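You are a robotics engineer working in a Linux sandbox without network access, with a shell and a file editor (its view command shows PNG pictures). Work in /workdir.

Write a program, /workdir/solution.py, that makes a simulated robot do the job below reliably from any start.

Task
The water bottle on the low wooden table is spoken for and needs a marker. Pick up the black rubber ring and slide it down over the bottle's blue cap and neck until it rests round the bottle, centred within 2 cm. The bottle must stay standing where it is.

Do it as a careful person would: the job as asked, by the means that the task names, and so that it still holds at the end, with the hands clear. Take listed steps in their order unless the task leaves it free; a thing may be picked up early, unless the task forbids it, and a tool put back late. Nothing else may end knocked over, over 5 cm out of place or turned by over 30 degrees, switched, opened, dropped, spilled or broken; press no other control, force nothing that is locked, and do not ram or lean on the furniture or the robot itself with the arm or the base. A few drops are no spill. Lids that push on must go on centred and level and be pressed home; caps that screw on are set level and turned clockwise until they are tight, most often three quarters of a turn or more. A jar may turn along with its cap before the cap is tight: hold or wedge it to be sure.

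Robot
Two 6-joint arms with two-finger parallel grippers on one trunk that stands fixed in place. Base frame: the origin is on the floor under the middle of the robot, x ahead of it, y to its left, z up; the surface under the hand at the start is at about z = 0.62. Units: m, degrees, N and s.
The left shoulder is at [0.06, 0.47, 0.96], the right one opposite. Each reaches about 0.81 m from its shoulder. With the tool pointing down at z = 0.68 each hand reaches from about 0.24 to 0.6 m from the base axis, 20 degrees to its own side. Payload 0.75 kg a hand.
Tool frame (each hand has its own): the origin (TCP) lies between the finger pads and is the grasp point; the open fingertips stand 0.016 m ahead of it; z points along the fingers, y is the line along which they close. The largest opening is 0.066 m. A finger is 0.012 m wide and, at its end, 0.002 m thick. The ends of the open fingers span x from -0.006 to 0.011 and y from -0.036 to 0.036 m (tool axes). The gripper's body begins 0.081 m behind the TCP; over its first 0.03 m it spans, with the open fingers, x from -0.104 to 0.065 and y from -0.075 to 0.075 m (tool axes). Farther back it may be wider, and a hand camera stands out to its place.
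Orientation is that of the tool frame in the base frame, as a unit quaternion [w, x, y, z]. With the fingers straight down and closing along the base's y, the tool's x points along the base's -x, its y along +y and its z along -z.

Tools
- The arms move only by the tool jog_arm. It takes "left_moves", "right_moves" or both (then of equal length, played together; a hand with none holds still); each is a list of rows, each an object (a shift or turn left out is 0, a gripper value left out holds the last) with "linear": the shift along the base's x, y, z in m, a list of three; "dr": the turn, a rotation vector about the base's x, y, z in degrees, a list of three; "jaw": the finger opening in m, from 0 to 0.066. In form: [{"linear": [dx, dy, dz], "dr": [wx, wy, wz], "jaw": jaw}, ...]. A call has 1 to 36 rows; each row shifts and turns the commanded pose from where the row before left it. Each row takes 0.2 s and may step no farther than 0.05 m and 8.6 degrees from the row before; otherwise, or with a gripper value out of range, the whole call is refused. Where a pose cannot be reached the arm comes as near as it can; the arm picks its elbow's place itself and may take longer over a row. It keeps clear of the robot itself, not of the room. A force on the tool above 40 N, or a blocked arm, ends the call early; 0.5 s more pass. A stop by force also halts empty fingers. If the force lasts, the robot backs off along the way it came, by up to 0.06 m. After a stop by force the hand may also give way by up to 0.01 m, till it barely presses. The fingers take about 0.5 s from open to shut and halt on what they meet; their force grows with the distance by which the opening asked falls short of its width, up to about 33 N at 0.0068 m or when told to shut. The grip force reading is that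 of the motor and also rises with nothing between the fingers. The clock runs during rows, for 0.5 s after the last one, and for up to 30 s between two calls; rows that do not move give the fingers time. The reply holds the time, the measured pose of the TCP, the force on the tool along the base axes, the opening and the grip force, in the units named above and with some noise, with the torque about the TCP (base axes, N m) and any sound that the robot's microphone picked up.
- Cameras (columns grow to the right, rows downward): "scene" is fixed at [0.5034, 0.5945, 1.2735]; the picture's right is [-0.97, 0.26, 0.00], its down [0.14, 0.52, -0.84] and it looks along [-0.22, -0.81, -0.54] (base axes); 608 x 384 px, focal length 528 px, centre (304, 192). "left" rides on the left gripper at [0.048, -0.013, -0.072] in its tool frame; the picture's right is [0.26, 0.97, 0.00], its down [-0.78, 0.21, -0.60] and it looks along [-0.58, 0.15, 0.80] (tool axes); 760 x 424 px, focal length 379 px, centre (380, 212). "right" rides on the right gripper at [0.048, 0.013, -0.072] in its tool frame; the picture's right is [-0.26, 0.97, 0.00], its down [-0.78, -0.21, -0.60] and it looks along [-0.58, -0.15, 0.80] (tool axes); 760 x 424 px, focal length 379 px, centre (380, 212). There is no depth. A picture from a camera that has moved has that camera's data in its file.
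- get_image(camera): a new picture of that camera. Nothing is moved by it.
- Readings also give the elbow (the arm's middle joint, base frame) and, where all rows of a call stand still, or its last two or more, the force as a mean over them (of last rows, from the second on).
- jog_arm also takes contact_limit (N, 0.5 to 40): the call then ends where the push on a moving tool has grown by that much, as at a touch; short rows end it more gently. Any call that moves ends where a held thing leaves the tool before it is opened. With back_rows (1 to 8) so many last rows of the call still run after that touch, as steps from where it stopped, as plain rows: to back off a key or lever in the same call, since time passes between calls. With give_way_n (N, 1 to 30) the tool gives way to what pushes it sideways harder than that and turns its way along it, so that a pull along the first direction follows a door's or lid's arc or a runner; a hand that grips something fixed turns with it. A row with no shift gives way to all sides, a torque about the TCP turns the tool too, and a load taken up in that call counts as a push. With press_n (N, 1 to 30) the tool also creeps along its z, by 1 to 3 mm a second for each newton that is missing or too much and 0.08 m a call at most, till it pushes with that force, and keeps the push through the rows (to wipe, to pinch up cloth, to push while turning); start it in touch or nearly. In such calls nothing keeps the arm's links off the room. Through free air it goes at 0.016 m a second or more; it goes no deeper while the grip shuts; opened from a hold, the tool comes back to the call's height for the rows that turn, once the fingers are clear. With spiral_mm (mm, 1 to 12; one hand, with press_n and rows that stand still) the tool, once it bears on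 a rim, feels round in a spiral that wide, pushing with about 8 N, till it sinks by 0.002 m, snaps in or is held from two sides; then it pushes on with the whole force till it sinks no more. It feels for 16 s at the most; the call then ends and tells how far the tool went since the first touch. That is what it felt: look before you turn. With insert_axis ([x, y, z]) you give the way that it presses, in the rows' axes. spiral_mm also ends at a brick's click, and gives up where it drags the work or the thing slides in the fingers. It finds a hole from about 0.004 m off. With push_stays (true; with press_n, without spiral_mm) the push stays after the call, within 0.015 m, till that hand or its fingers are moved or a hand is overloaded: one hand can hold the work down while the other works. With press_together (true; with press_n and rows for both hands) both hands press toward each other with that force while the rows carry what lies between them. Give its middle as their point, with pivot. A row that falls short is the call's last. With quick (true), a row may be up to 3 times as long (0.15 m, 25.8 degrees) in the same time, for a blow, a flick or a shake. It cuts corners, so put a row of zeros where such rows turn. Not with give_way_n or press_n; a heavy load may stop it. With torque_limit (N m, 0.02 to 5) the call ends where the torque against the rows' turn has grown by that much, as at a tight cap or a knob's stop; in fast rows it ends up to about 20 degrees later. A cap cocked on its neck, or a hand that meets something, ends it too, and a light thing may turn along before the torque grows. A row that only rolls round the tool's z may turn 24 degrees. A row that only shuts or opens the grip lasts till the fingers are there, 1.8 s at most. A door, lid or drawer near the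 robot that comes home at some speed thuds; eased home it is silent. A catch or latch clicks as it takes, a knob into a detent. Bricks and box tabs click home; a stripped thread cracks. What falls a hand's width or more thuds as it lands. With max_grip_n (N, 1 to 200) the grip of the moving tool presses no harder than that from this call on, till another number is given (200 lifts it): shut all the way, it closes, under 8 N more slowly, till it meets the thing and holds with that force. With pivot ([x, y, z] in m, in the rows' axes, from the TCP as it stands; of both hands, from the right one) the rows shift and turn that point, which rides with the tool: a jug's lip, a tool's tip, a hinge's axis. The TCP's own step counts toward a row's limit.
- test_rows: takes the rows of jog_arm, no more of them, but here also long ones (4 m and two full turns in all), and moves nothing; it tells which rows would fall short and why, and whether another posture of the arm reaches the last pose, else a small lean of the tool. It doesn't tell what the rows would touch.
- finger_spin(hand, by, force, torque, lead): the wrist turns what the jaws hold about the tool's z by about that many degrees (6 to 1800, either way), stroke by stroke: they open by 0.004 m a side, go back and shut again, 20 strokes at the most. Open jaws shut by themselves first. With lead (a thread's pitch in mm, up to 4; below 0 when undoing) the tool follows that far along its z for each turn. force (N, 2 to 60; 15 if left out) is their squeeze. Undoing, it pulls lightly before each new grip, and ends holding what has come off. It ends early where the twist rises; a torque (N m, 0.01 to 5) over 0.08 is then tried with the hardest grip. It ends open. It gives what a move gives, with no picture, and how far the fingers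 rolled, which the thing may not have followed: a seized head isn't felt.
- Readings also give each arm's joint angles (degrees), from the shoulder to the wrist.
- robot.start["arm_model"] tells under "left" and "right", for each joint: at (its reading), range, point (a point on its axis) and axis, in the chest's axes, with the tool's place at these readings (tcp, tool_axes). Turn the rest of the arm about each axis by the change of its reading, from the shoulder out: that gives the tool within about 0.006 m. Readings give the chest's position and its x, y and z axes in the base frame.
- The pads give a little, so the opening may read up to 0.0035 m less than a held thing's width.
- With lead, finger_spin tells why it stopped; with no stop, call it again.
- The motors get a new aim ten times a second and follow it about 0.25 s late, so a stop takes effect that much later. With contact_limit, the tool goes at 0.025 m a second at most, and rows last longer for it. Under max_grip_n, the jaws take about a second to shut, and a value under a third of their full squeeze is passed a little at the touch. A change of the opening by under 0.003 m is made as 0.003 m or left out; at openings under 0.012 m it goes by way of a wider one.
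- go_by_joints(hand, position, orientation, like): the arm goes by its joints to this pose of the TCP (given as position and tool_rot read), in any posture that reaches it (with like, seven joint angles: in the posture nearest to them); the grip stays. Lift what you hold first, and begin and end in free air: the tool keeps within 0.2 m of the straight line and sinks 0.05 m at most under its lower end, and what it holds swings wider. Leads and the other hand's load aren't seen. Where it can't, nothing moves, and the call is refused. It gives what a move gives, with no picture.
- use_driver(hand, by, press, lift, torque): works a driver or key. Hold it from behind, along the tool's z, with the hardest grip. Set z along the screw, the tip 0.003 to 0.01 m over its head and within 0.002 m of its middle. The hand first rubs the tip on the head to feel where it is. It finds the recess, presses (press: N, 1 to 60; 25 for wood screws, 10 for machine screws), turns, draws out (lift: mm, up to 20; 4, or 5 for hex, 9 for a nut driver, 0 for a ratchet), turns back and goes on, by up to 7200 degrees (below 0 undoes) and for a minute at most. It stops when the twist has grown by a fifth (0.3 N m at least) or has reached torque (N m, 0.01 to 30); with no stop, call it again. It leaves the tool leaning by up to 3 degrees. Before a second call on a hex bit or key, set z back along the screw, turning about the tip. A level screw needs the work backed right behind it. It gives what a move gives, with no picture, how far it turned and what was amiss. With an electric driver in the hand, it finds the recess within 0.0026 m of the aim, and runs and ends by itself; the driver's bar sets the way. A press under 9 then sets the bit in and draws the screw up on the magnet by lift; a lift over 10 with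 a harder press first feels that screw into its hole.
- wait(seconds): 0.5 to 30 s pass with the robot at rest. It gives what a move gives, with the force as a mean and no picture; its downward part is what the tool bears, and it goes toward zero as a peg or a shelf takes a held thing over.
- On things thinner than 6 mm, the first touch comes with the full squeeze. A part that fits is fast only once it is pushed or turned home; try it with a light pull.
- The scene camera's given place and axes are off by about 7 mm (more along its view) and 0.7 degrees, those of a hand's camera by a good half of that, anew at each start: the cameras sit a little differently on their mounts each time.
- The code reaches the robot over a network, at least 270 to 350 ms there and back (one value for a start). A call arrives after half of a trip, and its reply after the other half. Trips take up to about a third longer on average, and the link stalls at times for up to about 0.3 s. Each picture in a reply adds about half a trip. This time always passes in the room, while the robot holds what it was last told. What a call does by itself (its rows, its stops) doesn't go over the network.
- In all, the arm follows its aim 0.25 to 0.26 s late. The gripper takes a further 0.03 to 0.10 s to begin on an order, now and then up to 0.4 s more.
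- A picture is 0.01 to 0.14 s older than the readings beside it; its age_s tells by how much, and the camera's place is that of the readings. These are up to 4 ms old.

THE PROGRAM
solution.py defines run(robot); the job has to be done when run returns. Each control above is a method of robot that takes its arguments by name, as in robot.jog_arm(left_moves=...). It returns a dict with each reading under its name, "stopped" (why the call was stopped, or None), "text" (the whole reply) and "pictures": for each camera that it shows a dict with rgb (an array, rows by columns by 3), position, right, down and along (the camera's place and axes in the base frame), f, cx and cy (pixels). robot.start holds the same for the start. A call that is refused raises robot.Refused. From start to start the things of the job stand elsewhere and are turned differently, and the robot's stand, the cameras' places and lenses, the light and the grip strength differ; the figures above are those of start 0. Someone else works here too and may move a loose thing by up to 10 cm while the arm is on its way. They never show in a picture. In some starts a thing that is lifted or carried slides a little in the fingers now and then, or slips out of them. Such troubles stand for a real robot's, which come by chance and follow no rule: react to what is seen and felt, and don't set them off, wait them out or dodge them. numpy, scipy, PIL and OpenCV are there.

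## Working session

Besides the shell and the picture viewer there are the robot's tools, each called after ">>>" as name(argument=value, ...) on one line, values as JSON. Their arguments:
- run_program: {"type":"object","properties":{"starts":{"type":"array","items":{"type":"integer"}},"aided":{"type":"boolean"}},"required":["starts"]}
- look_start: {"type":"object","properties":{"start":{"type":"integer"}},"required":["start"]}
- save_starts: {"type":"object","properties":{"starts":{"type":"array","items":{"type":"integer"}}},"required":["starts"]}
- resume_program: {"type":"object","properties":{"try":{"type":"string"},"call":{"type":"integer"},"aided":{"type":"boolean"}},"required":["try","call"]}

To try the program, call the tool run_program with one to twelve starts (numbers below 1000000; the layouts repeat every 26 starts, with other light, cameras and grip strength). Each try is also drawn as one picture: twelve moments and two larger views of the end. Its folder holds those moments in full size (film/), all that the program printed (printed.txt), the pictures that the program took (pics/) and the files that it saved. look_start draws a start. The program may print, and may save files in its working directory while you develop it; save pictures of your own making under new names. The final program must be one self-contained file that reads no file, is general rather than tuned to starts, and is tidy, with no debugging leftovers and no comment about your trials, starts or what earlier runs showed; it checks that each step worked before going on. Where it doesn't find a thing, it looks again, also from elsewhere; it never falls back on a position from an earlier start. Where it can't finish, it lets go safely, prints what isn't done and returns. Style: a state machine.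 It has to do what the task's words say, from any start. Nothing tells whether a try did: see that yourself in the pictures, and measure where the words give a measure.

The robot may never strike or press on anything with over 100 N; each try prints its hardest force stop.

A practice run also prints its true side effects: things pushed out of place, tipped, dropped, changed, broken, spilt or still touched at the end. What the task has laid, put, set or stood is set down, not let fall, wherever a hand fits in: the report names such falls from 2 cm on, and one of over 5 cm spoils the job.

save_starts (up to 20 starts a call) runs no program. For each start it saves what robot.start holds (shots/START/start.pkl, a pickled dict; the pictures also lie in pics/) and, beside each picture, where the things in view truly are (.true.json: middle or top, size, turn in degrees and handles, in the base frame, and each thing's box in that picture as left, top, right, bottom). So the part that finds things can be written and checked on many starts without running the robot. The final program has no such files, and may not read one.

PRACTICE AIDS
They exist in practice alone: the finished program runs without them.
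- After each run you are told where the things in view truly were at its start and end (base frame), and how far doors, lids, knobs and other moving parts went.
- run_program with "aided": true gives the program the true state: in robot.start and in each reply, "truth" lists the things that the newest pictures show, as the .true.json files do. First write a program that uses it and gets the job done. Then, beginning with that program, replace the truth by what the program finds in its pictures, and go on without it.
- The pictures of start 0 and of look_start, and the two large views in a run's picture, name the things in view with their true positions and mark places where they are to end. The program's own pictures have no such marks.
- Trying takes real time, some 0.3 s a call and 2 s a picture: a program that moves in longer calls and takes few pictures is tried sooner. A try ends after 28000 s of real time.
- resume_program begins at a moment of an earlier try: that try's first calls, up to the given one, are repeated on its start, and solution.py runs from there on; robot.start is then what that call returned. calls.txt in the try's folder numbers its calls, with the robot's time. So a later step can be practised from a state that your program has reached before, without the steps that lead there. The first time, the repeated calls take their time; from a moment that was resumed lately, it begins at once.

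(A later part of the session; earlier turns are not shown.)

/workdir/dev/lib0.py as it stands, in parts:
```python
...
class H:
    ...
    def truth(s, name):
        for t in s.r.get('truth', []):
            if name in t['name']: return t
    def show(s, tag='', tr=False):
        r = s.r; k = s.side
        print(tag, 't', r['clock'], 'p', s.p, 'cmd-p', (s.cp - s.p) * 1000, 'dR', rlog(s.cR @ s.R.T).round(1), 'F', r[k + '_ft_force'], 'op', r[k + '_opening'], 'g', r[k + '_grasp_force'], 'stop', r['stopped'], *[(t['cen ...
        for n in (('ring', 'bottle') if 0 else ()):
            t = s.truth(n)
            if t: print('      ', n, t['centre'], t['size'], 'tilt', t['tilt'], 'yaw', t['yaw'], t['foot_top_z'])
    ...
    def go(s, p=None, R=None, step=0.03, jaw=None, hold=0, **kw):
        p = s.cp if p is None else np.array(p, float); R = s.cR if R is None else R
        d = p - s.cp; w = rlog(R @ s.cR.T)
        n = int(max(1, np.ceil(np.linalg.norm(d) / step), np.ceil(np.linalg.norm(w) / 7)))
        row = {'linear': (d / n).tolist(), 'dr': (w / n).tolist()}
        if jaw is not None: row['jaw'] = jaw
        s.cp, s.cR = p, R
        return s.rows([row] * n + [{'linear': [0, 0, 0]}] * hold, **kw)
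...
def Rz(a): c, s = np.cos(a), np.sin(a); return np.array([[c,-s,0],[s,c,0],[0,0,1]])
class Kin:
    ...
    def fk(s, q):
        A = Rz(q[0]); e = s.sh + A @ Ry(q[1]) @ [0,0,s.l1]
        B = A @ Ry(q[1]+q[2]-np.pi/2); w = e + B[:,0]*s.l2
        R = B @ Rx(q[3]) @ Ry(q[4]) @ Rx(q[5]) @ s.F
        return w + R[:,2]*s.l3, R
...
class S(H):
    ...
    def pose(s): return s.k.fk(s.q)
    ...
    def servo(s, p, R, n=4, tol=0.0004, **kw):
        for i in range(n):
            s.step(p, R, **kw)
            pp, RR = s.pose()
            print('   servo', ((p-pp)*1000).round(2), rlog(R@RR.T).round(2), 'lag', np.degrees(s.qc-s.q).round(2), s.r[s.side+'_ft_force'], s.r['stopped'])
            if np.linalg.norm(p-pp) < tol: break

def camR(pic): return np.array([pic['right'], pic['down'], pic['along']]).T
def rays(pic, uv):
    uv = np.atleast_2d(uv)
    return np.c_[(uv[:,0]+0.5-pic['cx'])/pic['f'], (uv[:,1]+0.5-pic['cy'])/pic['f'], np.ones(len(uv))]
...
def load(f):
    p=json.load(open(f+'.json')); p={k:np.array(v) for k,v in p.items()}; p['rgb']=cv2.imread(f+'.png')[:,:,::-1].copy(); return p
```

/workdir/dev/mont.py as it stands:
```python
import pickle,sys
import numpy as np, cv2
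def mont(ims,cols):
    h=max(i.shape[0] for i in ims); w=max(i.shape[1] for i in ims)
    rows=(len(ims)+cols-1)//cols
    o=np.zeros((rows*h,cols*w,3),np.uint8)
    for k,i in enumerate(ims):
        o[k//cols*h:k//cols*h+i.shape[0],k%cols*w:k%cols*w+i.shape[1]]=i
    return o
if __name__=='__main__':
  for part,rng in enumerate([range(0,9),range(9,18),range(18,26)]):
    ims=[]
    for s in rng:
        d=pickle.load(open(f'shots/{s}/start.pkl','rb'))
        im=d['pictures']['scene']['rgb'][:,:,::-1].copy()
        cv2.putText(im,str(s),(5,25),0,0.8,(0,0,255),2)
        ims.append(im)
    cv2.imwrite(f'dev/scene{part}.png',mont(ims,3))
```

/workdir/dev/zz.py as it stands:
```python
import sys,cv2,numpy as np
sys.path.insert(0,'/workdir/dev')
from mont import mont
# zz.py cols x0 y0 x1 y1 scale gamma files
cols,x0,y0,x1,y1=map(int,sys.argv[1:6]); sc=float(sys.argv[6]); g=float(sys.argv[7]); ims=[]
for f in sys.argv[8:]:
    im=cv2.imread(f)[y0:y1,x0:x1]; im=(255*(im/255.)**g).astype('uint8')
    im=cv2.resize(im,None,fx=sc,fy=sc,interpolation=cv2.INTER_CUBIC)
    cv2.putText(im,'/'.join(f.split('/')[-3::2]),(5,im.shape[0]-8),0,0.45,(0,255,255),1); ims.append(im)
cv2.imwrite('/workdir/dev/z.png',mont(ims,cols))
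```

View /workdir/dev/z.png

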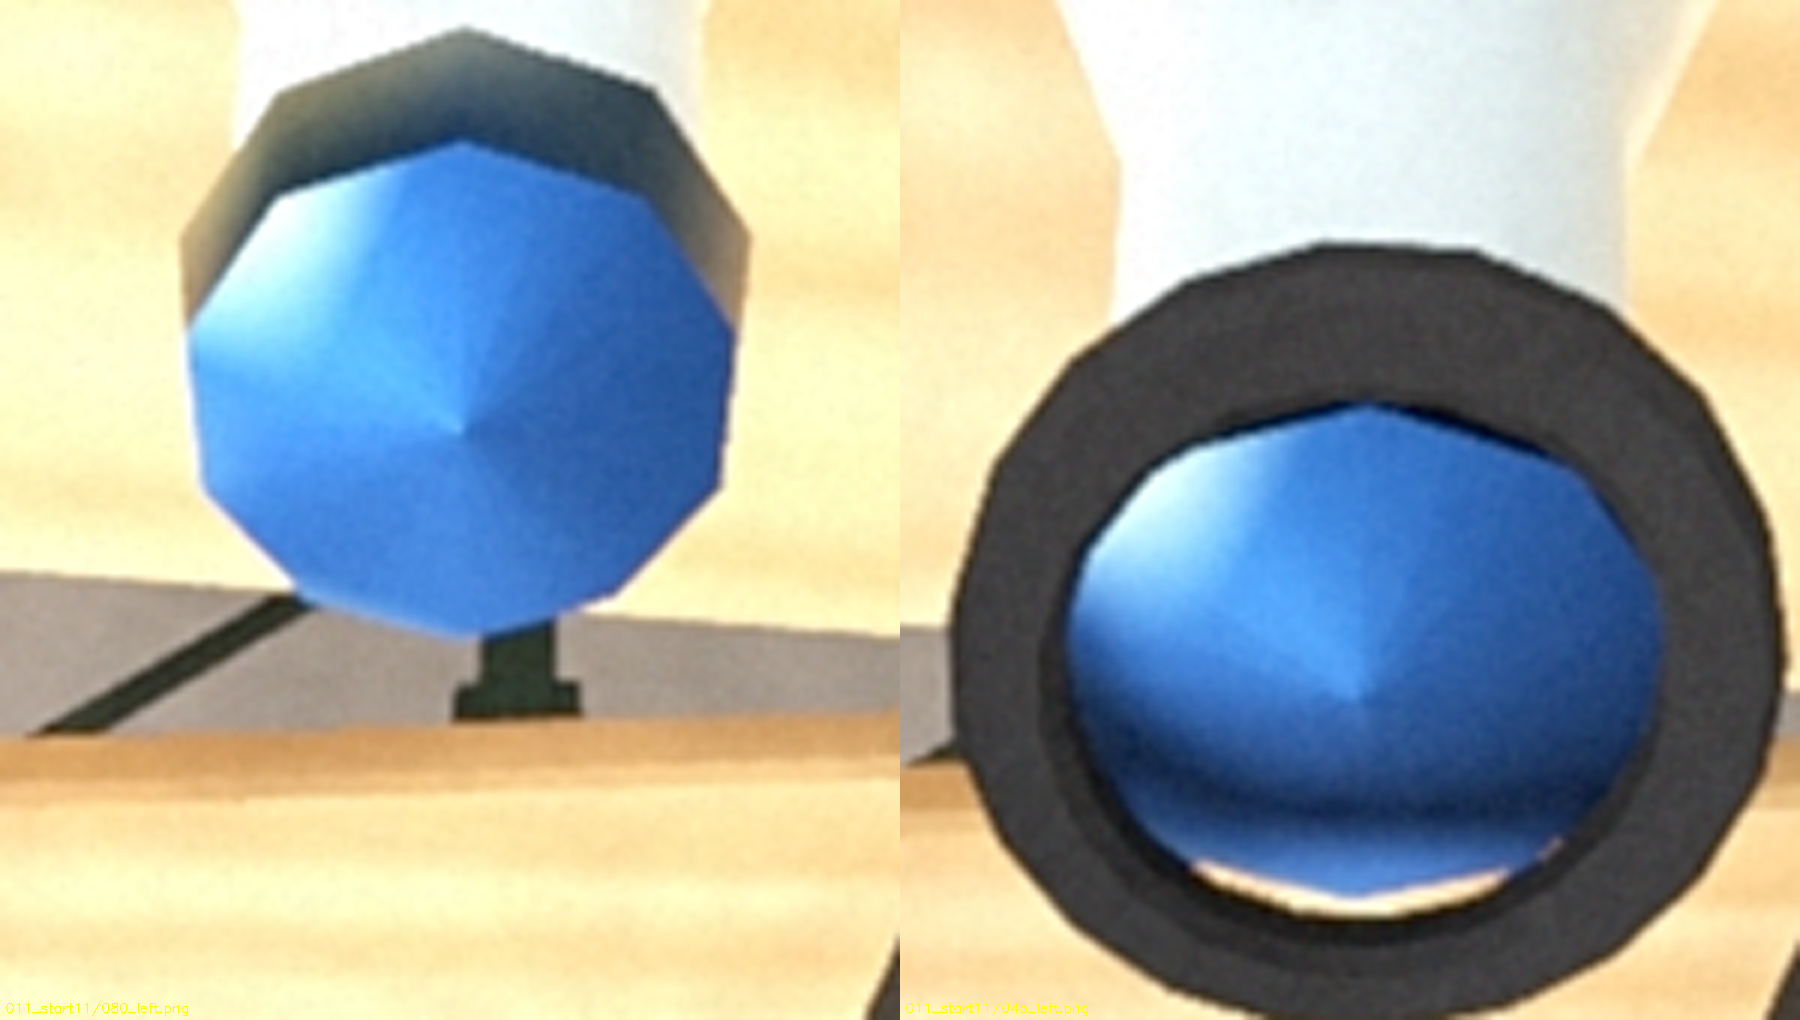

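```bash
cd /workdir; cat > dev/t.py <<'E'
exec(open('dev/lib0.py').read())
pic=load('runs/011_start11/pics/080_left'); Rc=camR(pic)
Z=lambda P:(np.array(P,float)+0.5)/6-0.5+[320,0]
top=Z([(463,140),(645,196),(735,330),(722,487),(618,595),(462,638),(303,595),(203,490),(190,330),(277,196)]); apex=Z([(463,435)])
low=Z([(466,27),(655,88),(750,235),(181,240),(275,93)]); li=np.array([0,1,2,8,9])
def pr(X): return X[:,:2]/X[:,2:]*379.1+[379.5,211.5]
def model(x,Rc,C,r=0.0135):
    R=Rc.T@Rot.from_rotvec(x[:3]).as_matrix(); a=np.pi-np.arange(10)*np.pi/5
    u=np.c_[np.cos(a),np.sin(a),0*a]
    return (u*r)@R.T+C, (u*x[3]-[0,0,x[4]])@R.T+C, np.array([[0,0,x[5]]])@R.T+C
def res(x):
    T,L,A=model(x,Rc,x[6:9]); return np.r_[(pr(T)-top).ravel(),(pr(L)[li]-low).ravel(),(pr(A)-apex).ravel()]
f=least_squares(res,[0,0,0,0.0145,0.007,0.001,0.005,-0.04,0.11],x_scale=0.001); x=f.x
print(np.degrees(x[:3]),x[3:]*1000,f.fun.std(), pic['position']+Rc@x[6:9])
p2=load('runs/011_start11/pics/045_left'); R2=camR(p2)
obs=Z([(468,403),(465,898),(462,703),(673,470)])
def res2(y):
    T,L,A=model(x,R2,y); return (np.r_[pr(T)[[0,5]],pr(A),pr(T)[[1]]]-obs).ravel()
g=least_squares(res2,[0.005,-0.02,0.1],x_scale=.001); print(g.x*1000,g.fun.round(1), p2['position']+R2@g.x)
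print('cap shift',Rc@x[6:9]-R2@g.x,'cam shift',p2['position']-pic['position'])
# ring outline in 045: top-face outer (lower half of picture), bottom outer (upper half)
o=Z([(425,240),(575,250),(708,305),(808,398),(867,520),(888,660),(858,790),(808,885),(715,965),(615,1005),(270,993),(170,920),(92,812),(48,690),(55,605),(93,470),(170,360),(285,283)])
print(np.ptp(o[:,0]), 36*379.1/np.ptp(o[:,0]))
E
python3 dev/t.py
```

```text
[0.8529 0.9903 6.3096] [ 14.4625   7.2608   1.7406   4.8685 -41.1888 109.0534] 0.4289581469651063 [0.4172 0.4122 0.8433]
[  4.5885 -25.4398  97.7759] [-0.3  0.6  0.2 -0.2  0.6  0.8 -0.4 -1.1] [0.4185 0.4131 0.8418]
cap shift [-0.0007  0.0004 -0.02  ] cam shift [ 0.0006  0.0013 -0.0215]
140.00000000000006 97.4828571428571
```

```bash
cd /workdir; cat > dev/t.py <<'E'
exec(open('dev/lib0.py').read())
def edges(pic,uv0):
    g = pic['rgb'][:,:,0].astype(np.float32)
    lab,n = ndi.label(g<45)
    best=min(range(1,n+1), key=lambda i: np.linalg.norm(np.array(ndi.center_of_mass(lab==i))[::-1]-uv0) if (lab==i).sum()>200 else 1e9)
    m=(lab==best); ys,xs=np.nonzero(m); c=np.array([xs.mean(),ys.mean()]); out=[];inn=[]
    gs=ndi.gaussian_filter(g,0.6)
    for a in np.linspace(0,2*np.pi,160,endpoint=False):
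        r=np.arange(0,90,0.1); d=np.array([np.cos(a),np.sin(a)]); P=c+r[:,None]*d
        mm=ndi.map_coordinates(m.astype(float),P.T[::-1],order=1)>0.5; v=ndi.map_coordinates(gs,P.T[::-1],order=3)
        i0,i1=np.nonzero(mm)[0][[0,-1]]; dv=np.gradient(v)
        for i,sg,L in ((i0,-1,inn),(i1,1,out)):
            j=np.argmax(sg*dv[i-30:i+30]); L.append(P[i-30+j])
    return c,np.array(out),np.array(inn)
D=[]
import glob
fs=[('004','009',(393,80)),('004','011',(393,116)),('004','013',(393,140)),('004','039',(383,168)),('007','018',(390,150)),('007','024',(390,120))]+[('009',f[-12:-9],(390,110)) for f in sorted(glob.glob('runs/009_start11/pics/*left.png'))[2:5]]
for r,f,uv in fs:
    pic=load(f'runs/{r}_start11/pics/{f}_left'); c,o,i=edges(pic,np.array(uv)); D.append((pic,c,rays(pic,o),rays(pic,i)))
def one(x,g,d):
    pic,c,ro,ri=d; n=Rot.from_rotvec([x[3],x[4],0]).apply(camR(pic).T@[0,0,1]); C=x[:3]
    def rad(r,h): return np.linalg.norm(r*((C@n+h)/(r@n))[:,None]-C-h*n,axis=1)
    b=g[5]*C[2]
    e1=np.min([rad(ro,h)-0.0179+k*g[3] for h,k in ((g[0],0),(0,0),(-g[0],0))],axis=0)-b
    e2=np.max([rad(ri,h+g[4]) for h in (g[1],-g[1])],axis=0)-g[2]+b
    return np.r_[e1,e2]*1000
x0=np.concatenate([np.r_[rays(d[0],d[1])[0]*0.13,0,0] for d in D])
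for fixb in (1,0):
    def res(y):
        g=y[:6].copy(); 
        if fixb: g[5]=0
        return np.concatenate([one(y[6+5*i:11+5*i],g,d) for i,d in enumerate(D)])
    f=least_squares(res,np.r_[0.002,0.002,0.013,0,0,0,x0],x_scale=np.r_[[.001]*6,np.tile([.001]*3+[.02]*2,len(D))],loss='soft_l1',f_scale=0.1,max_nfev=40)
    print('ho hi ri - dz bias',f.x[:6]*1000,f.fun.std())
    for i,d in enumerate(D):
        x=f.x[6+5*i:11+5*i]; Rc=camR(d[0]); n=Rot.from_rotvec([x[3],x[4],0]).apply(Rc.T@[0,0,1])
        print(fs[i][:2],x[:3]*1000,d[0]['position']+Rc@x[:3],np.degrees(Rc@n)[:2].round(2),f.fun[320*i:320*i+320].std().round(3))
E
python3 dev/t.py; python3 dev/zz.py 1 310 50 470 185 7 0.35 runs/009_start11/pics/017_left.png
```

```text
ho hi ri - dz bias [ 1.3892 -1.7261 13.0872  0.1526  0.0872 -7.5523] 0.14342334627047354
('004', '009') [  5.8468 -59.5682 175.0997] [0.3502 0.0166 0.6136] [-0.69 -1.89] 0.08
('004', '011') [  5.0134 -34.493  143.5998] [0.3504 0.0152 0.614 ] [-0.21 -2.11] 0.072
('004', '013') [  4.5781 -22.4725 127.4082] [0.3507 0.0145 0.6142] [-0.13 -2.07] 0.064
('004', '039') [  0.9547 -12.6536 123.1286] [0.3506 0.0143 0.6145] [-0.02 -2.12] 0.068
('007', '018') [  2.5107 -17.6732 111.1079] [0.351  0.0137 0.615 ] [ 0.01 -2.19] 0.067
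('007', '024') [  2.0688 -23.2581 106.7521] [0.3513 0.0137 0.6151] [ 0.15 -2.23] 0.074
('009', '010') [  5.3609 -39.2353 120.3429] [0.3522 0.0125 0.6125] [ 0.01 -1.47] 0.349
('009', '013') [  3.7289 -24.9886 104.3651] [0.3524 0.0117 0.6135] [-0.01 -1.57] 0.115
('009', '017') [  3.0982 -22.9125  99.8634] [0.3523 0.0118 0.6136] [ 0.01 -1.59] 0.136
ho hi ri - dz bias [  1.4336  -1.5641  12.7613 -15.8844   0.0697  -1.3839] 0.14061971273951093
('004', '009') [  5.7736 -58.8022 172.8858] [0.3496 0.0168 0.6158] [ 0.33 -2.34] 0.071
('004', '011') [  4.9604 -34.1204 142.066 ] [0.3499 0.0154 0.6154] [ 0.24 -2.32] 0.067
('004', '013') [  4.5334 -22.2549 126.1723] [0.3502 0.0147 0.6154] [ 0.14 -2.19] 0.062
('004', '039') [  0.946  -12.5357 121.9735] [0.35   0.0145 0.6155] [ 0.22 -2.23] 0.066
('007', '018') [  2.49   -17.5278 110.1469] [0.3506 0.0139 0.6158] [ 0.1  -2.26] 0.064
('007', '024') [  2.0542 -23.0743 105.8568] [0.351  0.0139 0.6159] [ 0.18 -2.22] 0.067
('009', '010') [  5.3113 -38.8676 119.2233] [0.3516 0.0129 0.6135] [ 0.26 -1.67] 0.345
('009', '013') [  3.6999 -24.7845 103.5115] [0.352  0.0121 0.6141] [ 0.16 -1.71] 0.114
('009', '017') [  3.0741 -22.7317  99.0679] [0.3518 0.0122 0.6142] [ 0.17 -1.73] 0.135
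```

View /workdir/dev/z.png

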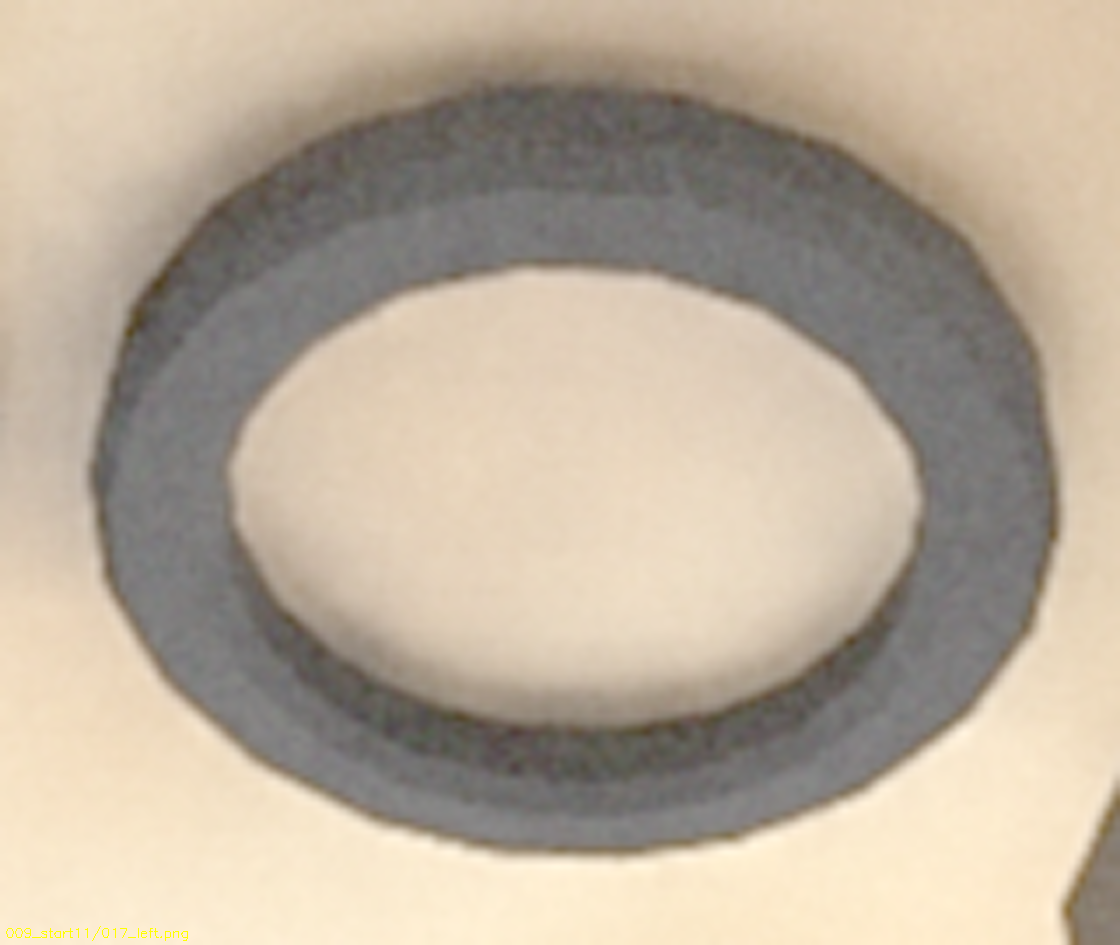

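```bash
cd /workdir; cat > dev/vis0.py <<'E'

def project(pic, X):
    return X[..., :2] / X[..., 2:] * pic['f'] + [pic['cx'] - 0.5, pic['cy'] - 0.5]
def frame_of(n, y):
    ey = y - n * (y @ n); ey /= np.linalg.norm(ey)
    return np.c_[np.cross(ey, n), ey, n]
CH = 0.0012
RING_PROFILE = np.array([(0.0155 + a, b) for a in (-0.0025, 0.0025) for b in (-0.0025 + CH, 0.0025 - CH)] + [(0.0155 + a, b) for a in (-0.0025 + CH, 0.0025 - CH) for b in (-0.0025, 0.0025)]) * [0.992, 1]
PHI = np.linspace(0, 2 * np.pi, 90, endpoint=False)
def ring_outline(pic, C, A, sq=0.0, sx=0.0):
    u = np.c_[np.cos(PHI) * (1 + sx), np.sin(PHI) * (1 - sq)] @ A[:, :2].T
    mid = project(pic, C + 0.0155 * u)
    t = np.roll(mid, -1, 0) - np.roll(mid, 1, 0)
    nrm = np.c_[t[:, 1], -t[:, 0]] / np.linalg.norm(t, axis=1)[:, None]
    nrm *= np.sign(((mid - mid.mean(0)) * nrm).sum())
    P = project(pic, C + u[:, None] * RING_PROFILE[:, :1] + RING_PROFILE[:, 1:] * A[:, 2])
    s = (P * nrm[:, None]).sum(2); i = np.arange(len(PHI))
    return np.r_[P[i, s.argmax(1)], P[i, s.argmin(1)]], np.r_[nrm, -nrm]
def profiles(img, P, N, reach):
    s = np.arange(-reach - 2, reach + 2.01, 0.25)
    Q = (P[:, None] + s[:, None] * N[:, None]).astype(np.float32)
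    inside = ((Q > 0) & (Q < np.array(img.shape[1::-1]) - 1)).all((1, 2))
    return s, cv2.remap(img, Q[..., 0], Q[..., 1], cv2.INTER_CUBIC), inside
def peak(s, d):
    j = d[:, 8:-8].argmax(1) + 8; i = np.arange(len(d))
    a, b, c = d[i, j - 2], d[i, j], d[i, j + 2]
    off = np.clip(0.5 * (a - c) / np.minimum(a - 2 * b + c, -1e-6), -1, 1) * 0.5
    return s[j] + off, b, j
def fit_ring(pic, C, n, y, squash=False, reaches=(8, 4, 2), dbg=None):
    img = cv2.GaussianBlur(pic['rgb'].max(2).astype(np.float32), (0, 0), 0.6)
    A0 = frame_of(n, y); x = np.r_[C, 0, 0, 0, 0]
    def model(x): 
        return ring_outline(pic, x[:3], A0 @ Rot.from_rotvec([x[3], x[4], 0]).as_matrix(), x[5], x[6])
    for reach in reaches:
        P, N = model(x)
        s, v, ok = profiles(img, P, N, reach)
        o, g, j = peak(s, np.gradient(v, 0.25, axis=1)); i = np.arange(len(o))
        ok &= (v[i, j - 8] < 75) & (v[i, j + 8] > v[i, j - 8] + 30)
        E = P + o[:, None] * N
        def res(x): return np.r_[((model(x)[0] - E) * N).sum(1)[ok], x[5] * (1 if squash else 1e4), x[6] * (1 if squash == 2 else 1e4), x[3:5]]
        f = least_squares(res, x, x_scale=[.001] * 3 + [.02] * 4, loss='soft_l1', f_scale=0.3); x = f.x
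    r = f.fun[:-4]
    if dbg is not None: dbg.append((E[ok], model(x)[0]))
    return dict(C=x[:3], n=(A0 @ Rot.from_rotvec([x[3], x[4], 0]).as_matrix())[:, 2], sq=x[5], sx=x[6], good=(np.abs(r) < 0.8).sum() / len(ok), rms=r.std())
CAP_TOP, CAP_LOW, CAP_H = 0.0135, 0.01446, 0.00726
def cap_outline(pic, C, A, poly=True):
    k = np.repeat(np.arange(10), 6); w = np.tile(np.linspace(0.12, 0.88, 6), 10)[:, None]
    a = np.arange(11) * np.pi / 5; V = np.c_[np.cos(a), np.sin(a)] @ A[:, :2].T
    out = []
    for r, h in ((CAP_TOP, 0), (CAP_LOW, CAP_H)):
        c = project(pic, C - h * A[:, 2] + r * V); t = c[k + 1] - c[k]
        P = c[k] + w * t; N = np.c_[t[:, 1], -t[:, 0]] / np.linalg.norm(t, axis=1)[:, None]
        out.append((P, N * np.sign(((P - P.mean(0)) * N).sum())))
    facing = ((V[k] + V[k + 1]) / 2) @ (-C / np.linalg.norm(C))
    return np.r_[out[0][0], out[1][0]], np.r_[out[0][1], out[1][1]], np.r_[np.ones(60, bool), facing > 0.05]
def fit_cap(pic, C, n, y, reaches=(8, 4, 2), dbg=None, prior=5.0):
    img = cv2.GaussianBlur(pic['rgb'].astype(np.float32), (0, 0), 0.6)
    A0 = frame_of(n, y); best = None
    def model(x): return cap_outline(pic, x[:3], A0 @ Rot.from_rotvec([x[3], x[4], 0]).as_matrix() @ Rz(x[5]))
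    for yaw in np.radians([0, 12, 24]):
        x = np.r_[C, 0, 0, yaw]
        for reach in reaches:
            P, N, vis = model(x)
            s, v, ok = profiles(img, P, N, reach)
            d = np.gradient(v, 0.25, axis=1)
            sc = np.linalg.norm(d, axis=2)
            sc[:60] *= (d[:60, :, 2] - d[:60, :, 0] < 0); sc[60:] *= d[60:].sum(2) > 0
            o, g, j = peak(s, sc); i = np.arange(len(o))
            ok &= vis & (g > 8)
            ok[:60] &= (v[i, j - 8, 2] > v[i, j - 8, 0] + 12)[:60]
            ok[60:] &= (v[i, j + 8, 0] > 80)[60:]
            E = P + o[:, None] * N
            def res(x): return np.r_[((model(x)[0] - E) * N).sum(1)[ok], x[3:5] * prior]
            f = least_squares(res, x, x_scale=[.001] * 3 + [.02] * 3, loss='cauchy', f_scale=0.5 * max(1, reach / 3)); x = f.x
        r = f.fun[:-2]; good = (np.abs(r) < 0.6).sum() / vis.sum()
        if best is None or good > best['good']:
            best = dict(C=x[:3], n=(A0 @ Rot.from_rotvec([x[3], x[4], 0]).as_matrix())[:, 2], good=good, rms=np.median(np.abs(r)), dbg=(E[ok], model(x)[0][vis]))
    if dbg is not None: dbg.append(best['dbg'])
    del best['dbg']
    return best
def draw(pic, dbg, box=(280, 0, 500, 200), sc=3):
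    im = cv2.resize(pic['rgb'][box[1]:box[3], box[0]:box[2], ::-1], None, fx=sc, fy=sc, interpolation=cv2.INTER_CUBIC)
    for E, P in dbg:
        for pts, col in ((E, (0, 255, 0)), (P, (0, 0, 255))):
            for p in pts: cv2.circle(im, tuple(np.round((p - box[:2] + 0.5) * sc - 0.5).astype(int)), 1, col, -1)
    return im
E
cat > dev/t.py <<'E'
exec(open('dev/lib0.py').read()); exec(open('dev/vis0.py').read())
import sys; sys.path.insert(0,'dev'); from mont import mont
Y=np.array([0.9664,0.2061,0.1535]); ims=[]
def pr(tag,pic,r):
    Rc=camR(pic); print(tag,r['C']*1000,'base',pic['position']+Rc@r['C'],'n',np.degrees(Rc@r['n'])[:2].round(1),{k:round(float(v),3) for k,v in r.items() if k not in 'Cn'})
for f,C,sq in (('004_start11/pics/009',(5.8,-59,175),0),('004_start11/pics/039',(1,-12,123),0),('009_start11/pics/010',(5.3,-39,120),0),('009_start11/pics/017',(3,-23,100),0),('009_start11/pics/022',(5,-25,104),2),('011_start11/pics/045',(4.5,-25,97),0)):
    pic=load('runs/'+f+'_left'); d=[]; t=time.time()
    r=fit_ring(pic,np.array(C)/1000,camR(pic).T@[0,0,1],Y,sq,reaches=(14,10,6,3,2),dbg=d); pr(f,pic,r); ims.append(draw(pic,d))
for f in ('009_start11/pics/029','009_start11/pics/038','010_start11/pics/057','011_start11/pics/045','011_start11/pics/078','011_start11/pics/080'):
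    pic=load('runs/'+f+'_left'); d=[]; Rc=camR(pic)
    r=fit_cap(pic,Rc.T@(np.array([0.418,0.4125,0.8425])-pic['position']),Rc.T@[0,0,1],Y,dbg=d); pr(f,pic,r); ims.append(draw(pic,d,(280,0,500,220)))
cv2.imwrite('dev/z.png',cv2.resize(mont(ims,4),None,fx=0.7,fy=0.7,interpolation=cv2.INTER_AREA))
E
time python3 dev/t.py
```

```text
004_start11/pics/009 [  5.8181 -59.2624 174.1833] base [0.3499 0.0167 0.6145] n [-0.7 -2. ] {'sq': -0.0, 'sx': -0.0, 'good': 0.994, 'rms': 0.237}
004_start11/pics/039 [  0.9538 -12.5704 122.4263] base [0.3502 0.0145 0.6151] n [ 0.3 -2.4] {'sq': 0.0, 'sx': 0.0, 'good': 1.0, 'rms': 0.273}
009_start11/pics/010 [  5.3414 -38.9372 119.5687] base [0.3518 0.0128 0.6132] n [ 0.4 -1.9] {'sq': 0.0, 'sx': 0.0, 'good': 1.0, 'rms': 0.275}
009_start11/pics/017 [  3.0872 -22.7522  99.2932] base [0.352  0.0121 0.614 ] n [ 0.6 -2. ] {'sq': 0.0, 'sx': 0.0, 'good': 0.944, 'rms': 0.344}
009_start11/pics/022 [  4.7288 -22.9376  95.4147] base [0.3532 0.0118 0.6556] n [-3.5 -1.8] {'sq': 0.313, 'sx': -0.056, 'good': 0.906, 'rms': 0.422}
011_start11/pics/045 [  4.4698 -25.4832  98.5238] base [0.4191 0.413  0.8413] n [-11.6  -1.2] {'sq': 0.0, 'sx': 0.0, 'good': 0.828, 'rms': 0.69}
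009_start11/pics/029 [  5.5801 -48.9188 119.2366] base [0.4165 0.4131 0.8438] n [ 1.4 -1.1] {'good': 0.679, 'rms': 0.151}
009_start11/pics/038 [  6.0391 -33.0181 100.0524] base [0.417  0.4126 0.8438] n [ 1.6 -0.8] {'good': 0.774, 'rms': 0.202}
010_start11/pics/057 [ 3.4955 -7.0605 81.8482] base [0.4181 0.4124 0.8421] n [ 1.8 -0.9] {'good': 0.952, 'rms': 0.18}
011_start11/pics/045 [  4.512  -25.9474  99.7092] base [0.4198 0.4131 0.8403] n [-1.4 -1. ] {'good': 0.464, 'rms': 0.405}
011_start11/pics/078 [ 0.9139 -4.6433 81.8528] base [0.4169 0.411  0.8422] n [ 1.6 -1.1] {'good': 0.952, 'rms': 0.211}
011_start11/pics/080 [  4.77   -40.9729 108.6351] base [0.417  0.4121 0.8437] n [ 1.2 -1.1] {'good': 0.881, 'rms': 0.219}
real	0m1.798s
user	0m1.799s
sys	0m0.122s
```

View /workdir/dev/z.png

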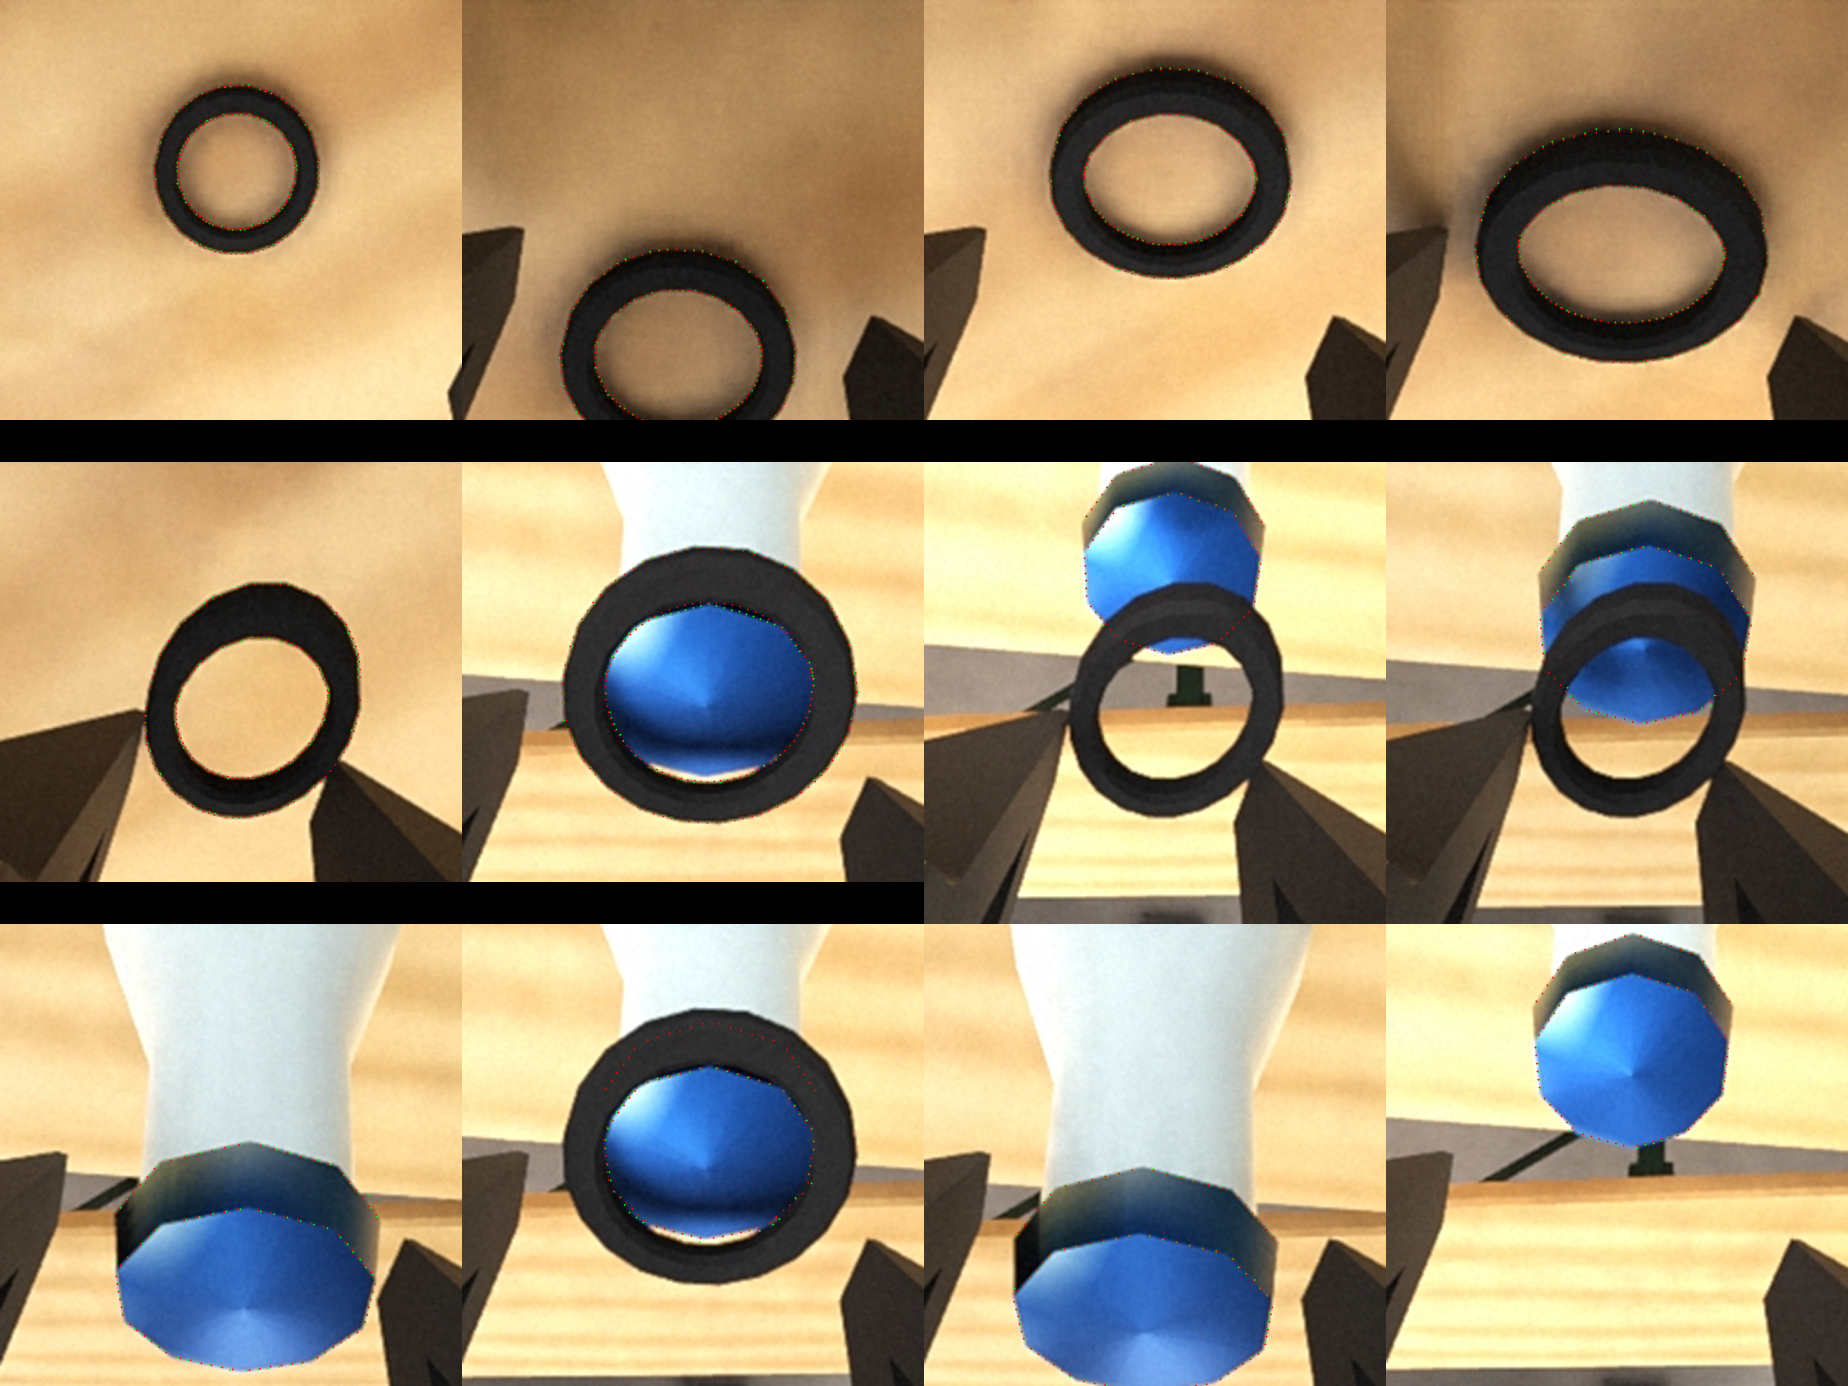

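```bash
cd /workdir; cat > dev/e5.py <<'E'
Y=np.array([0.9664,0.2061,0.1535])
def pr(tag,pic,r):
    Rc=camR(pic); print(tag,r['C']*1000,'base',pic['position']+Rc@r['C'],'n',np.degrees(Rc@r['n'])[:2].round(1),{k:round(float(v),3) for k,v in r.items() if k not in 'Cn'})
def run(robot):
    h = S(robot, 'left')
    h.mid = np.radians([0,-0.75,-0.6,0,0.3,0])
    h.qc = h.q + np.radians([0.12,0.45,-1.0,0,0.5,0]); h.cp,h.cR = h.k.fk(h.qc)
    p,R=h.pose()
    h.servo(p+[0,0,0.012], R, n=1)
    for jaw in (0.029,0.033):
        h.go(jaw=jaw,hold=4,max_grip_n=200); h.show('relax',True); pic=h.pic('left'); Rc=camR(pic)
        ring=fit_ring(pic,np.array([4.7,-24,100])/1000,Rc.T@[0,0,1],Y,1,reaches=(14,10,6,3,2)); pr('ring',pic,ring)
    for dz in (0.014,0.008,0.005):
        cap=fit_cap(pic,Rc.T@(np.array([0.417,0.4125,0.8435])-pic['position']),Rc.T@[0,0,1],Y); pr('cap',pic,cap)
        if dz>0.01: n=Rc@cap['n']
        d=Rc@(cap['C']-ring['C']); print('cap-ring',(d-n*(d@n))*1000,d@n*1000)
        p,_=h.pose(); tgt=p+d
        h.servo(tgt+n*dz, R, n=5, tol=0.0005); pic=h.pic('left'); Rc=camR(pic); h.show('hover',True)
    for dz in (0.003,0.0015,0.0,-0.002):
        h.servo(tgt+n*dz, R, n=3, tol=0.0005); pic=h.pic('left'); Rc=camR(pic); h.show('dn',True)
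        r=fit_ring(pic,ring['C'],ring['n'],Y,1); pr('ring',pic,r)
    h.go(jaw=0.045,hold=6); pic=h.pic('left'); h.show('open',True)
    r=fit_ring(pic,r['C'],r['n'],Y,0); pr('ring',pic,r); print(h.truth('ring'))
E
cat dev/lib0.py dev/vis0.py dev/e5.py > solution.py
```

```text
(no output)
```

>>> resume_program(try="runs/009_start11", call=30, aided=true)

```text
start 11: the program ran to its end; ended at 91 s after 40 calls; force stops 0; side effects: none; picture: runs/012_start11/film.png
truly, at the start (base frame, m): rubber sealing ring middle [0.346, 0.005, 0.623], turned 155.0 degrees; water bottle middle [0.42, 0.41, 0.733], turned 156.0 degrees; copper washer middle [0.46, -0.076, 0.622], turned 90.0 degrees
truly, at the end (base frame, m): rubber sealing ring middle [0.43, 0.399, 0.837], turned -144.0 degrees; water bottle middle [0.42, 0.41, 0.733], turned 156.0 degrees
[ 17.4 -24.6] {'sq': 0.244, 'sx': 0.0, 'good': 0.122, 'rms': 0.891}
   servo [-0.19  0.34  0.36] [ 0.02  0.09 -0.34] lag [ 0.05  0.7  -0.3  -0.27  0.55  0.39] [4.0, 0.2, 7.5] None
   servo [2.21 0.05 0.45] [ 0.13 -0.48  0.25] lag [ 0.12 -1.66 -0.43  0.43  0.52 -0.66] [5.8, -2.7, -9.3] None
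   servo [-0.38 -0.05  1.33] [ 0.05 -0.29  0.18] lag [-0.23  0.47 -0.88  0.78  0.1  -1.14] [-13.0, 3.2, 6.1] None
dn t 77.3 p [0.4492 0.4155 0.8376] cmd-p [ 4.8161 -1.1836  0.9282] dR [ 0.2 -0.2  0.2] F [-13.0, 3.2, 6.1] op 0.033 g 0.1 stop None ([0.429, 0.4, 0.838], 70) ([0.42, 0.41, 0.733], 0)
ring [ -5.0514 -15.012   49.5957] base [0.4097 0.4077 0.8503] n [ -1.1 -21.4] {'sq': 0.225, 'sx': 0.0, 'good': 0.128, 'rms': 0.346}
   servo [-1.81 -0.65 -1.47] [-0.18  0.43 -0.03] lag [-0.14 -1.81  0.    0.01  0.32 -0.4 ] [15.3, -2.3, -4.9] None
   servo [ 0.55 -0.05  0.47] [-0.13 -0.17 -0.19] lag [-0.03  0.6  -0.04 -0.33  0.49  0.19] [-0.6, 0.4, 5.0] None
   servo [ 0.38  0.74 -0.35] [ 0.38  0.09 -0.44] lag [ 0.17 -1.71 -0.2   0.24  0.32 -0.21] [13.4, -2.3, -5.6] None
dn t 81.5 p [0.4484 0.4147 0.8378] cmd-p [ 4.0127  1.0103 12.4035] dR [-0.2 -1.6  0.2] F [13.4, -2.3, -5.6] op 0.033 g 0.6 stop None ([0.429, 0.399, 0.838], 71) ([0.42, 0.41, 0.733], 0)
ring [  6.9684 -11.6189  33.6027] base [0.3969 0.4189 0.8628] n [ 6.6 10.8] {'sq': 0.061, 'sx': 0.0, 'good': 0.044, 'rms': 0.728}
   servo [-1.59  0.33 -0.55] [ 0.17  0.46 -0.25] lag [ 0.17  0.73 -0.96  0.18  0.71  0.09] [-8.1, 0.6, 6.2] None
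   servo [-0.09 -0.17  0.94] [-0.01 -0.27 -0.3 ] lag [ 0.16  0.5  -0.79 -0.08  0.68  0.44] [-11.8, 1.3, 2.1] None
   servo [-0.16  0.33 -1.17] [0.04 0.06 0.15] lag [ 0.16 -1.74  0.02  0.22  0.26 -0.26] [15.6, -3.2, -5.3] None
dn t 85.8 p [0.4489 0.4151 0.8366] cmd-p [ 2.8067  1.104  11.6418] dR [-0.1 -1.4  0.3] F [15.6, -3.2, -5.3] op 0.033 g 0.0 stop None ([0.429, 0.401, 0.839], 69) ([0.42, 0.41, 0.734], 0)
ring [ -1.2935 -11.918   57.385 ] base [0.4167 0.412  0.848 ] n [  7.3 -12.6] {'sq': 0.0, 'sx': 0.0, 'good': 0.056, 'rms': 1.024}
open t 89.8 p [0.4489 0.4157 0.8375] cmd-p [ 2.8067  0.504  10.7418] dR [-0.2 -1.2  0.2] F [5.0, 0.4, 2.3] op 0.0449 g 0.0 stop None ([0.43, 0.399, 0.837], 77) ([0.42, 0.41, 0.733], 0)
ring [ -1.8103 -12.8043  58.5813] base [0.4175 0.412  0.8468] n [ 2.4 -7.8] {'sq': 0.0, 'sx': -0.0, 'good': 0.122, 'rms': 1.042}
{'name': 'rubber sealing ring', 'centre': [0.43, 0.399, 0.837], 'size': [0.036, 0.036, 0.005], 'yaw': -144.0, 'tilt': 77, 'foot_top_z': [0.812, 0.861]}
```

```bash
cd /workdir; cat runs/012_start11/printed.txt | sed 's/cmd-p.*F \[/F [/; s/lag.*//' | cut -c1-220; python3 dev/zz.py 3 250 0 520 220 2.2 0.7 $(ls runs/012_start11/pics/*left.png | tail -n 9)
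```

```text
   servo [-1.1  0.2 -3. ] [0.28 0.59 0.04] 
relax t 48.2 p [0.4276 0.4082 0.8906] F [1.6, 0.4, 0.7] op 0.029 g 0.1 stop None ([0.425, 0.405, 0.845], 47) ([0.42, 0.41, 0.733], 0)
ring [-1.7311 -9.1573 60.0006] base [0.3994 0.4051 0.902 ] n [-2.6  3.5] {'sq': 0.484, 'sx': 0.0, 'good': 0.044, 'rms': 1.557}
relax t 51.2 p [0.4272 0.4072 0.8906] F [-2.5, -0.7, -0.6] op 0.033 g 0.1 stop None ([0.426, 0.405, 0.845], 48) ([0.42, 0.41, 0.733], 0)
ring [ -1.4323 -14.7959  61.8358] base [0.3973 0.4038 0.8961] n [20.3  3.7] {'sq': 0.658, 'sx': -0.0, 'good': 0.156, 'rms': 1.155}
cap [  7.9114 -45.7855 107.0403] base [0.4167 0.4125 0.8447] n [1.5 0.1] {'good': 0.536, 'rms': 0.321}
cap-ring [20.7342  8.774  -0.5714] -50.830129762647076
   servo [1.08 0.06 2.08] [-0.22 -0.35  0.22] 
   servo [-1.4  -0.63 -1.53] [-0.11  0.39 -0.02] 
   servo [1.05 0.08 1.53] [-0.04 -0.34  0.43] 
   servo [-0.36 -0.39 -1.67] [-0.12  0.19  0.04] 
   servo [-0.55 -0.09  1.03] [-0.02 -0.1  -0.1 ] 
hover t 57.7 p [0.4475 0.416  0.8522] F [-12.5, 2.0, 3.8] op 0.033 g 0.0 stop None ([0.426, 0.404, 0.844], 50) ([0.42, 0.41, 0.733], 0)
cap [ -1.6145 -25.8447  71.2675] base [0.4191 0.412  0.8428] n [ 1.8 -0.5] {'good': 0.511, 'rms': 0.149}
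cap-ring [ 1.8472 -0.5055 -0.0484] -14.401407954056614
   servo [ 0.29 -0.21  0.54] [ 0.03 -0.2  -0.05] 
   servo [-0.68  0.47 -1.48] [ 0.19  0.19 -0.07] 
   servo [-0.29  0.34  0.82] [0.17 0.07 0.  ] 
   servo [ 0.77 -0.66 -0.85] [-0.15 -0.09  0.15] 
   servo [-0.21 -0.24  1.04] [ 0.14 -0.1  -0.27] 
hover t 63.8 p [0.4494 0.4157 0.8447] F [-12.3, 1.5, 3.4] op 0.033 g 0.0 stop None ([0.426, 0.404, 0.844], 50) ([0.42, 0.41, 0.733], 0)
cap [ -1.3838 -21.1182  65.4387] base [0.4192 0.4117 0.8429] n [ 2. -1.] {'good': 0.511, 'rms': 0.172}
cap-ring [-0.4323 -0.2397  0.0115] -7.260319818979518
   servo [-0.49 -0.03  0.26] [-0.11  0.16 -0.03] 
   servo [-0.59 -0.66 -2.05] [ 0.14  0.28 -0.13] 
   servo [1.31 0.18 0.74] [-0.16 -0.19 -0.05] 
   servo [0.42 0.37 1.42] [ 0.11 -0.29  0.05] 
   servo [-0.49 -1.02 -2.45] [-0.06  0.41  0.12] 
hover t 70.4 p [0.4494 0.4165 0.8449] F [14.6, -3.3, -5.3] op 0.033 g 0.0 stop None ([0.429, 0.399, 0.837], 74) ([0.42, 0.41, 0.733], 0)
   servo [ 0.26 -0.84  1.03] [ 0.04 -0.13 -0.31] 
   servo [ 0.28  0.05 -0.08] [-0.04 -0.05  0.2 ] 
dn t 73.3 p [0.4486 0.4154 0.8405] F [9.5, -2.2, -8.9] op 0.033 g 0.0 stop None ([0.429, 0.399, 0.838], 72) ([0.42, 0.41, 0.733], 0)
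ring [ -4.2038 -11.7864  53.2852] base [0.4136 0.4093 0.8543] n [ 17.4 -24.6] {'sq': 0.244, 'sx': 0.0, 'good': 0.122, 'rms': 0.891}
   servo [-0.19  0.34  0.36] [ 0.02  0.09 -0.34] 
   servo [2.21 0.05 0.45] [ 0.13 -0.48  0.25] 
   servo [-0.38 -0.05  1.33] [ 0.05 -0.29  0.18] 
dn t 77.3 p [0.4492 0.4155 0.8376] F [-13.0, 3.2, 6.1] op 0.033 g 0.1 stop None ([0.429, 0.4, 0.838], 70) ([0.42, 0.41, 0.733], 0)
ring [ -5.0514 -15.012   49.5957] base [0.4097 0.4077 0.8503] n [ -1.1 -21.4] {'sq': 0.225, 'sx': 0.0, 'good': 0.128, 'rms': 0.346}
   servo [-1.81 -0.65 -1.47] [-0.18  0.43 -0.03] 
   servo [ 0.55 -0.05  0.47] [-0.13 -0.17 -0.19] 
   servo [ 0.38  0.74 -0.35] [ 0.38  0.09 -0.44] 
dn t 81.5 p [0.4484 0.4147 0.8378] F [13.4, -2.3, -5.6] op 0.033 g 0.6 stop None ([0.429, 0.399, 0.838], 71) ([0.42, 0.41, 0.733], 0)
ring [  6.9684 -11.6189  33.6027] base [0.3969 0.4189 0.8628] n [ 6.6 10.8] {'sq': 0.061, 'sx': 0.0, 'good': 0.044, 'rms': 0.728}
   servo [-1.59  0.33 -0.55] [ 0.17  0.46 -0.25] 
   servo [-0.09 -0.17  0.94] [-0.01 -0.27 -0.3 ] 
   servo [-0.16  0.33 -1.17] [0.04 0.06 0.15] 
dn t 85.8 p [0.4489 0.4151 0.8366] F [15.6, -3.2, -5.3] op 0.033 g 0.0 stop None ([0.429, 0.401, 0.839], 69) ([0.42, 0.41, 0.734], 0)
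ring [ -1.2935 -11.918   57.385 ] base [0.4167 0.412  0.848 ] n [  7.3 -12.6] {'sq': 0.0, 'sx': 0.0, 'good': 0.056, 'rms': 1.024}
open t 89.8 p [0.4489 0.4157 0.8375] F [5.0, 0.4, 2.3] op 0.0449 g 0.0 stop None ([0.43, 0.399, 0.837], 77) ([0.42, 0.41, 0.733], 0)
ring [ -1.8103 -12.8043  58.5813] base [0.4175 0.412  0.8468] n [ 2.4 -7.8] {'sq': 0.0, 'sx': -0.0, 'good': 0.122, 'rms': 1.042}
{'name': 'rubber sealing ring', 'centre': [0.43, 0.399, 0.837], 'size': [0.036, 0.036, 0.005], 'yaw': -144.0, 'tilt': 77, 'foot_top_z': [0.812, 0.861]}
```

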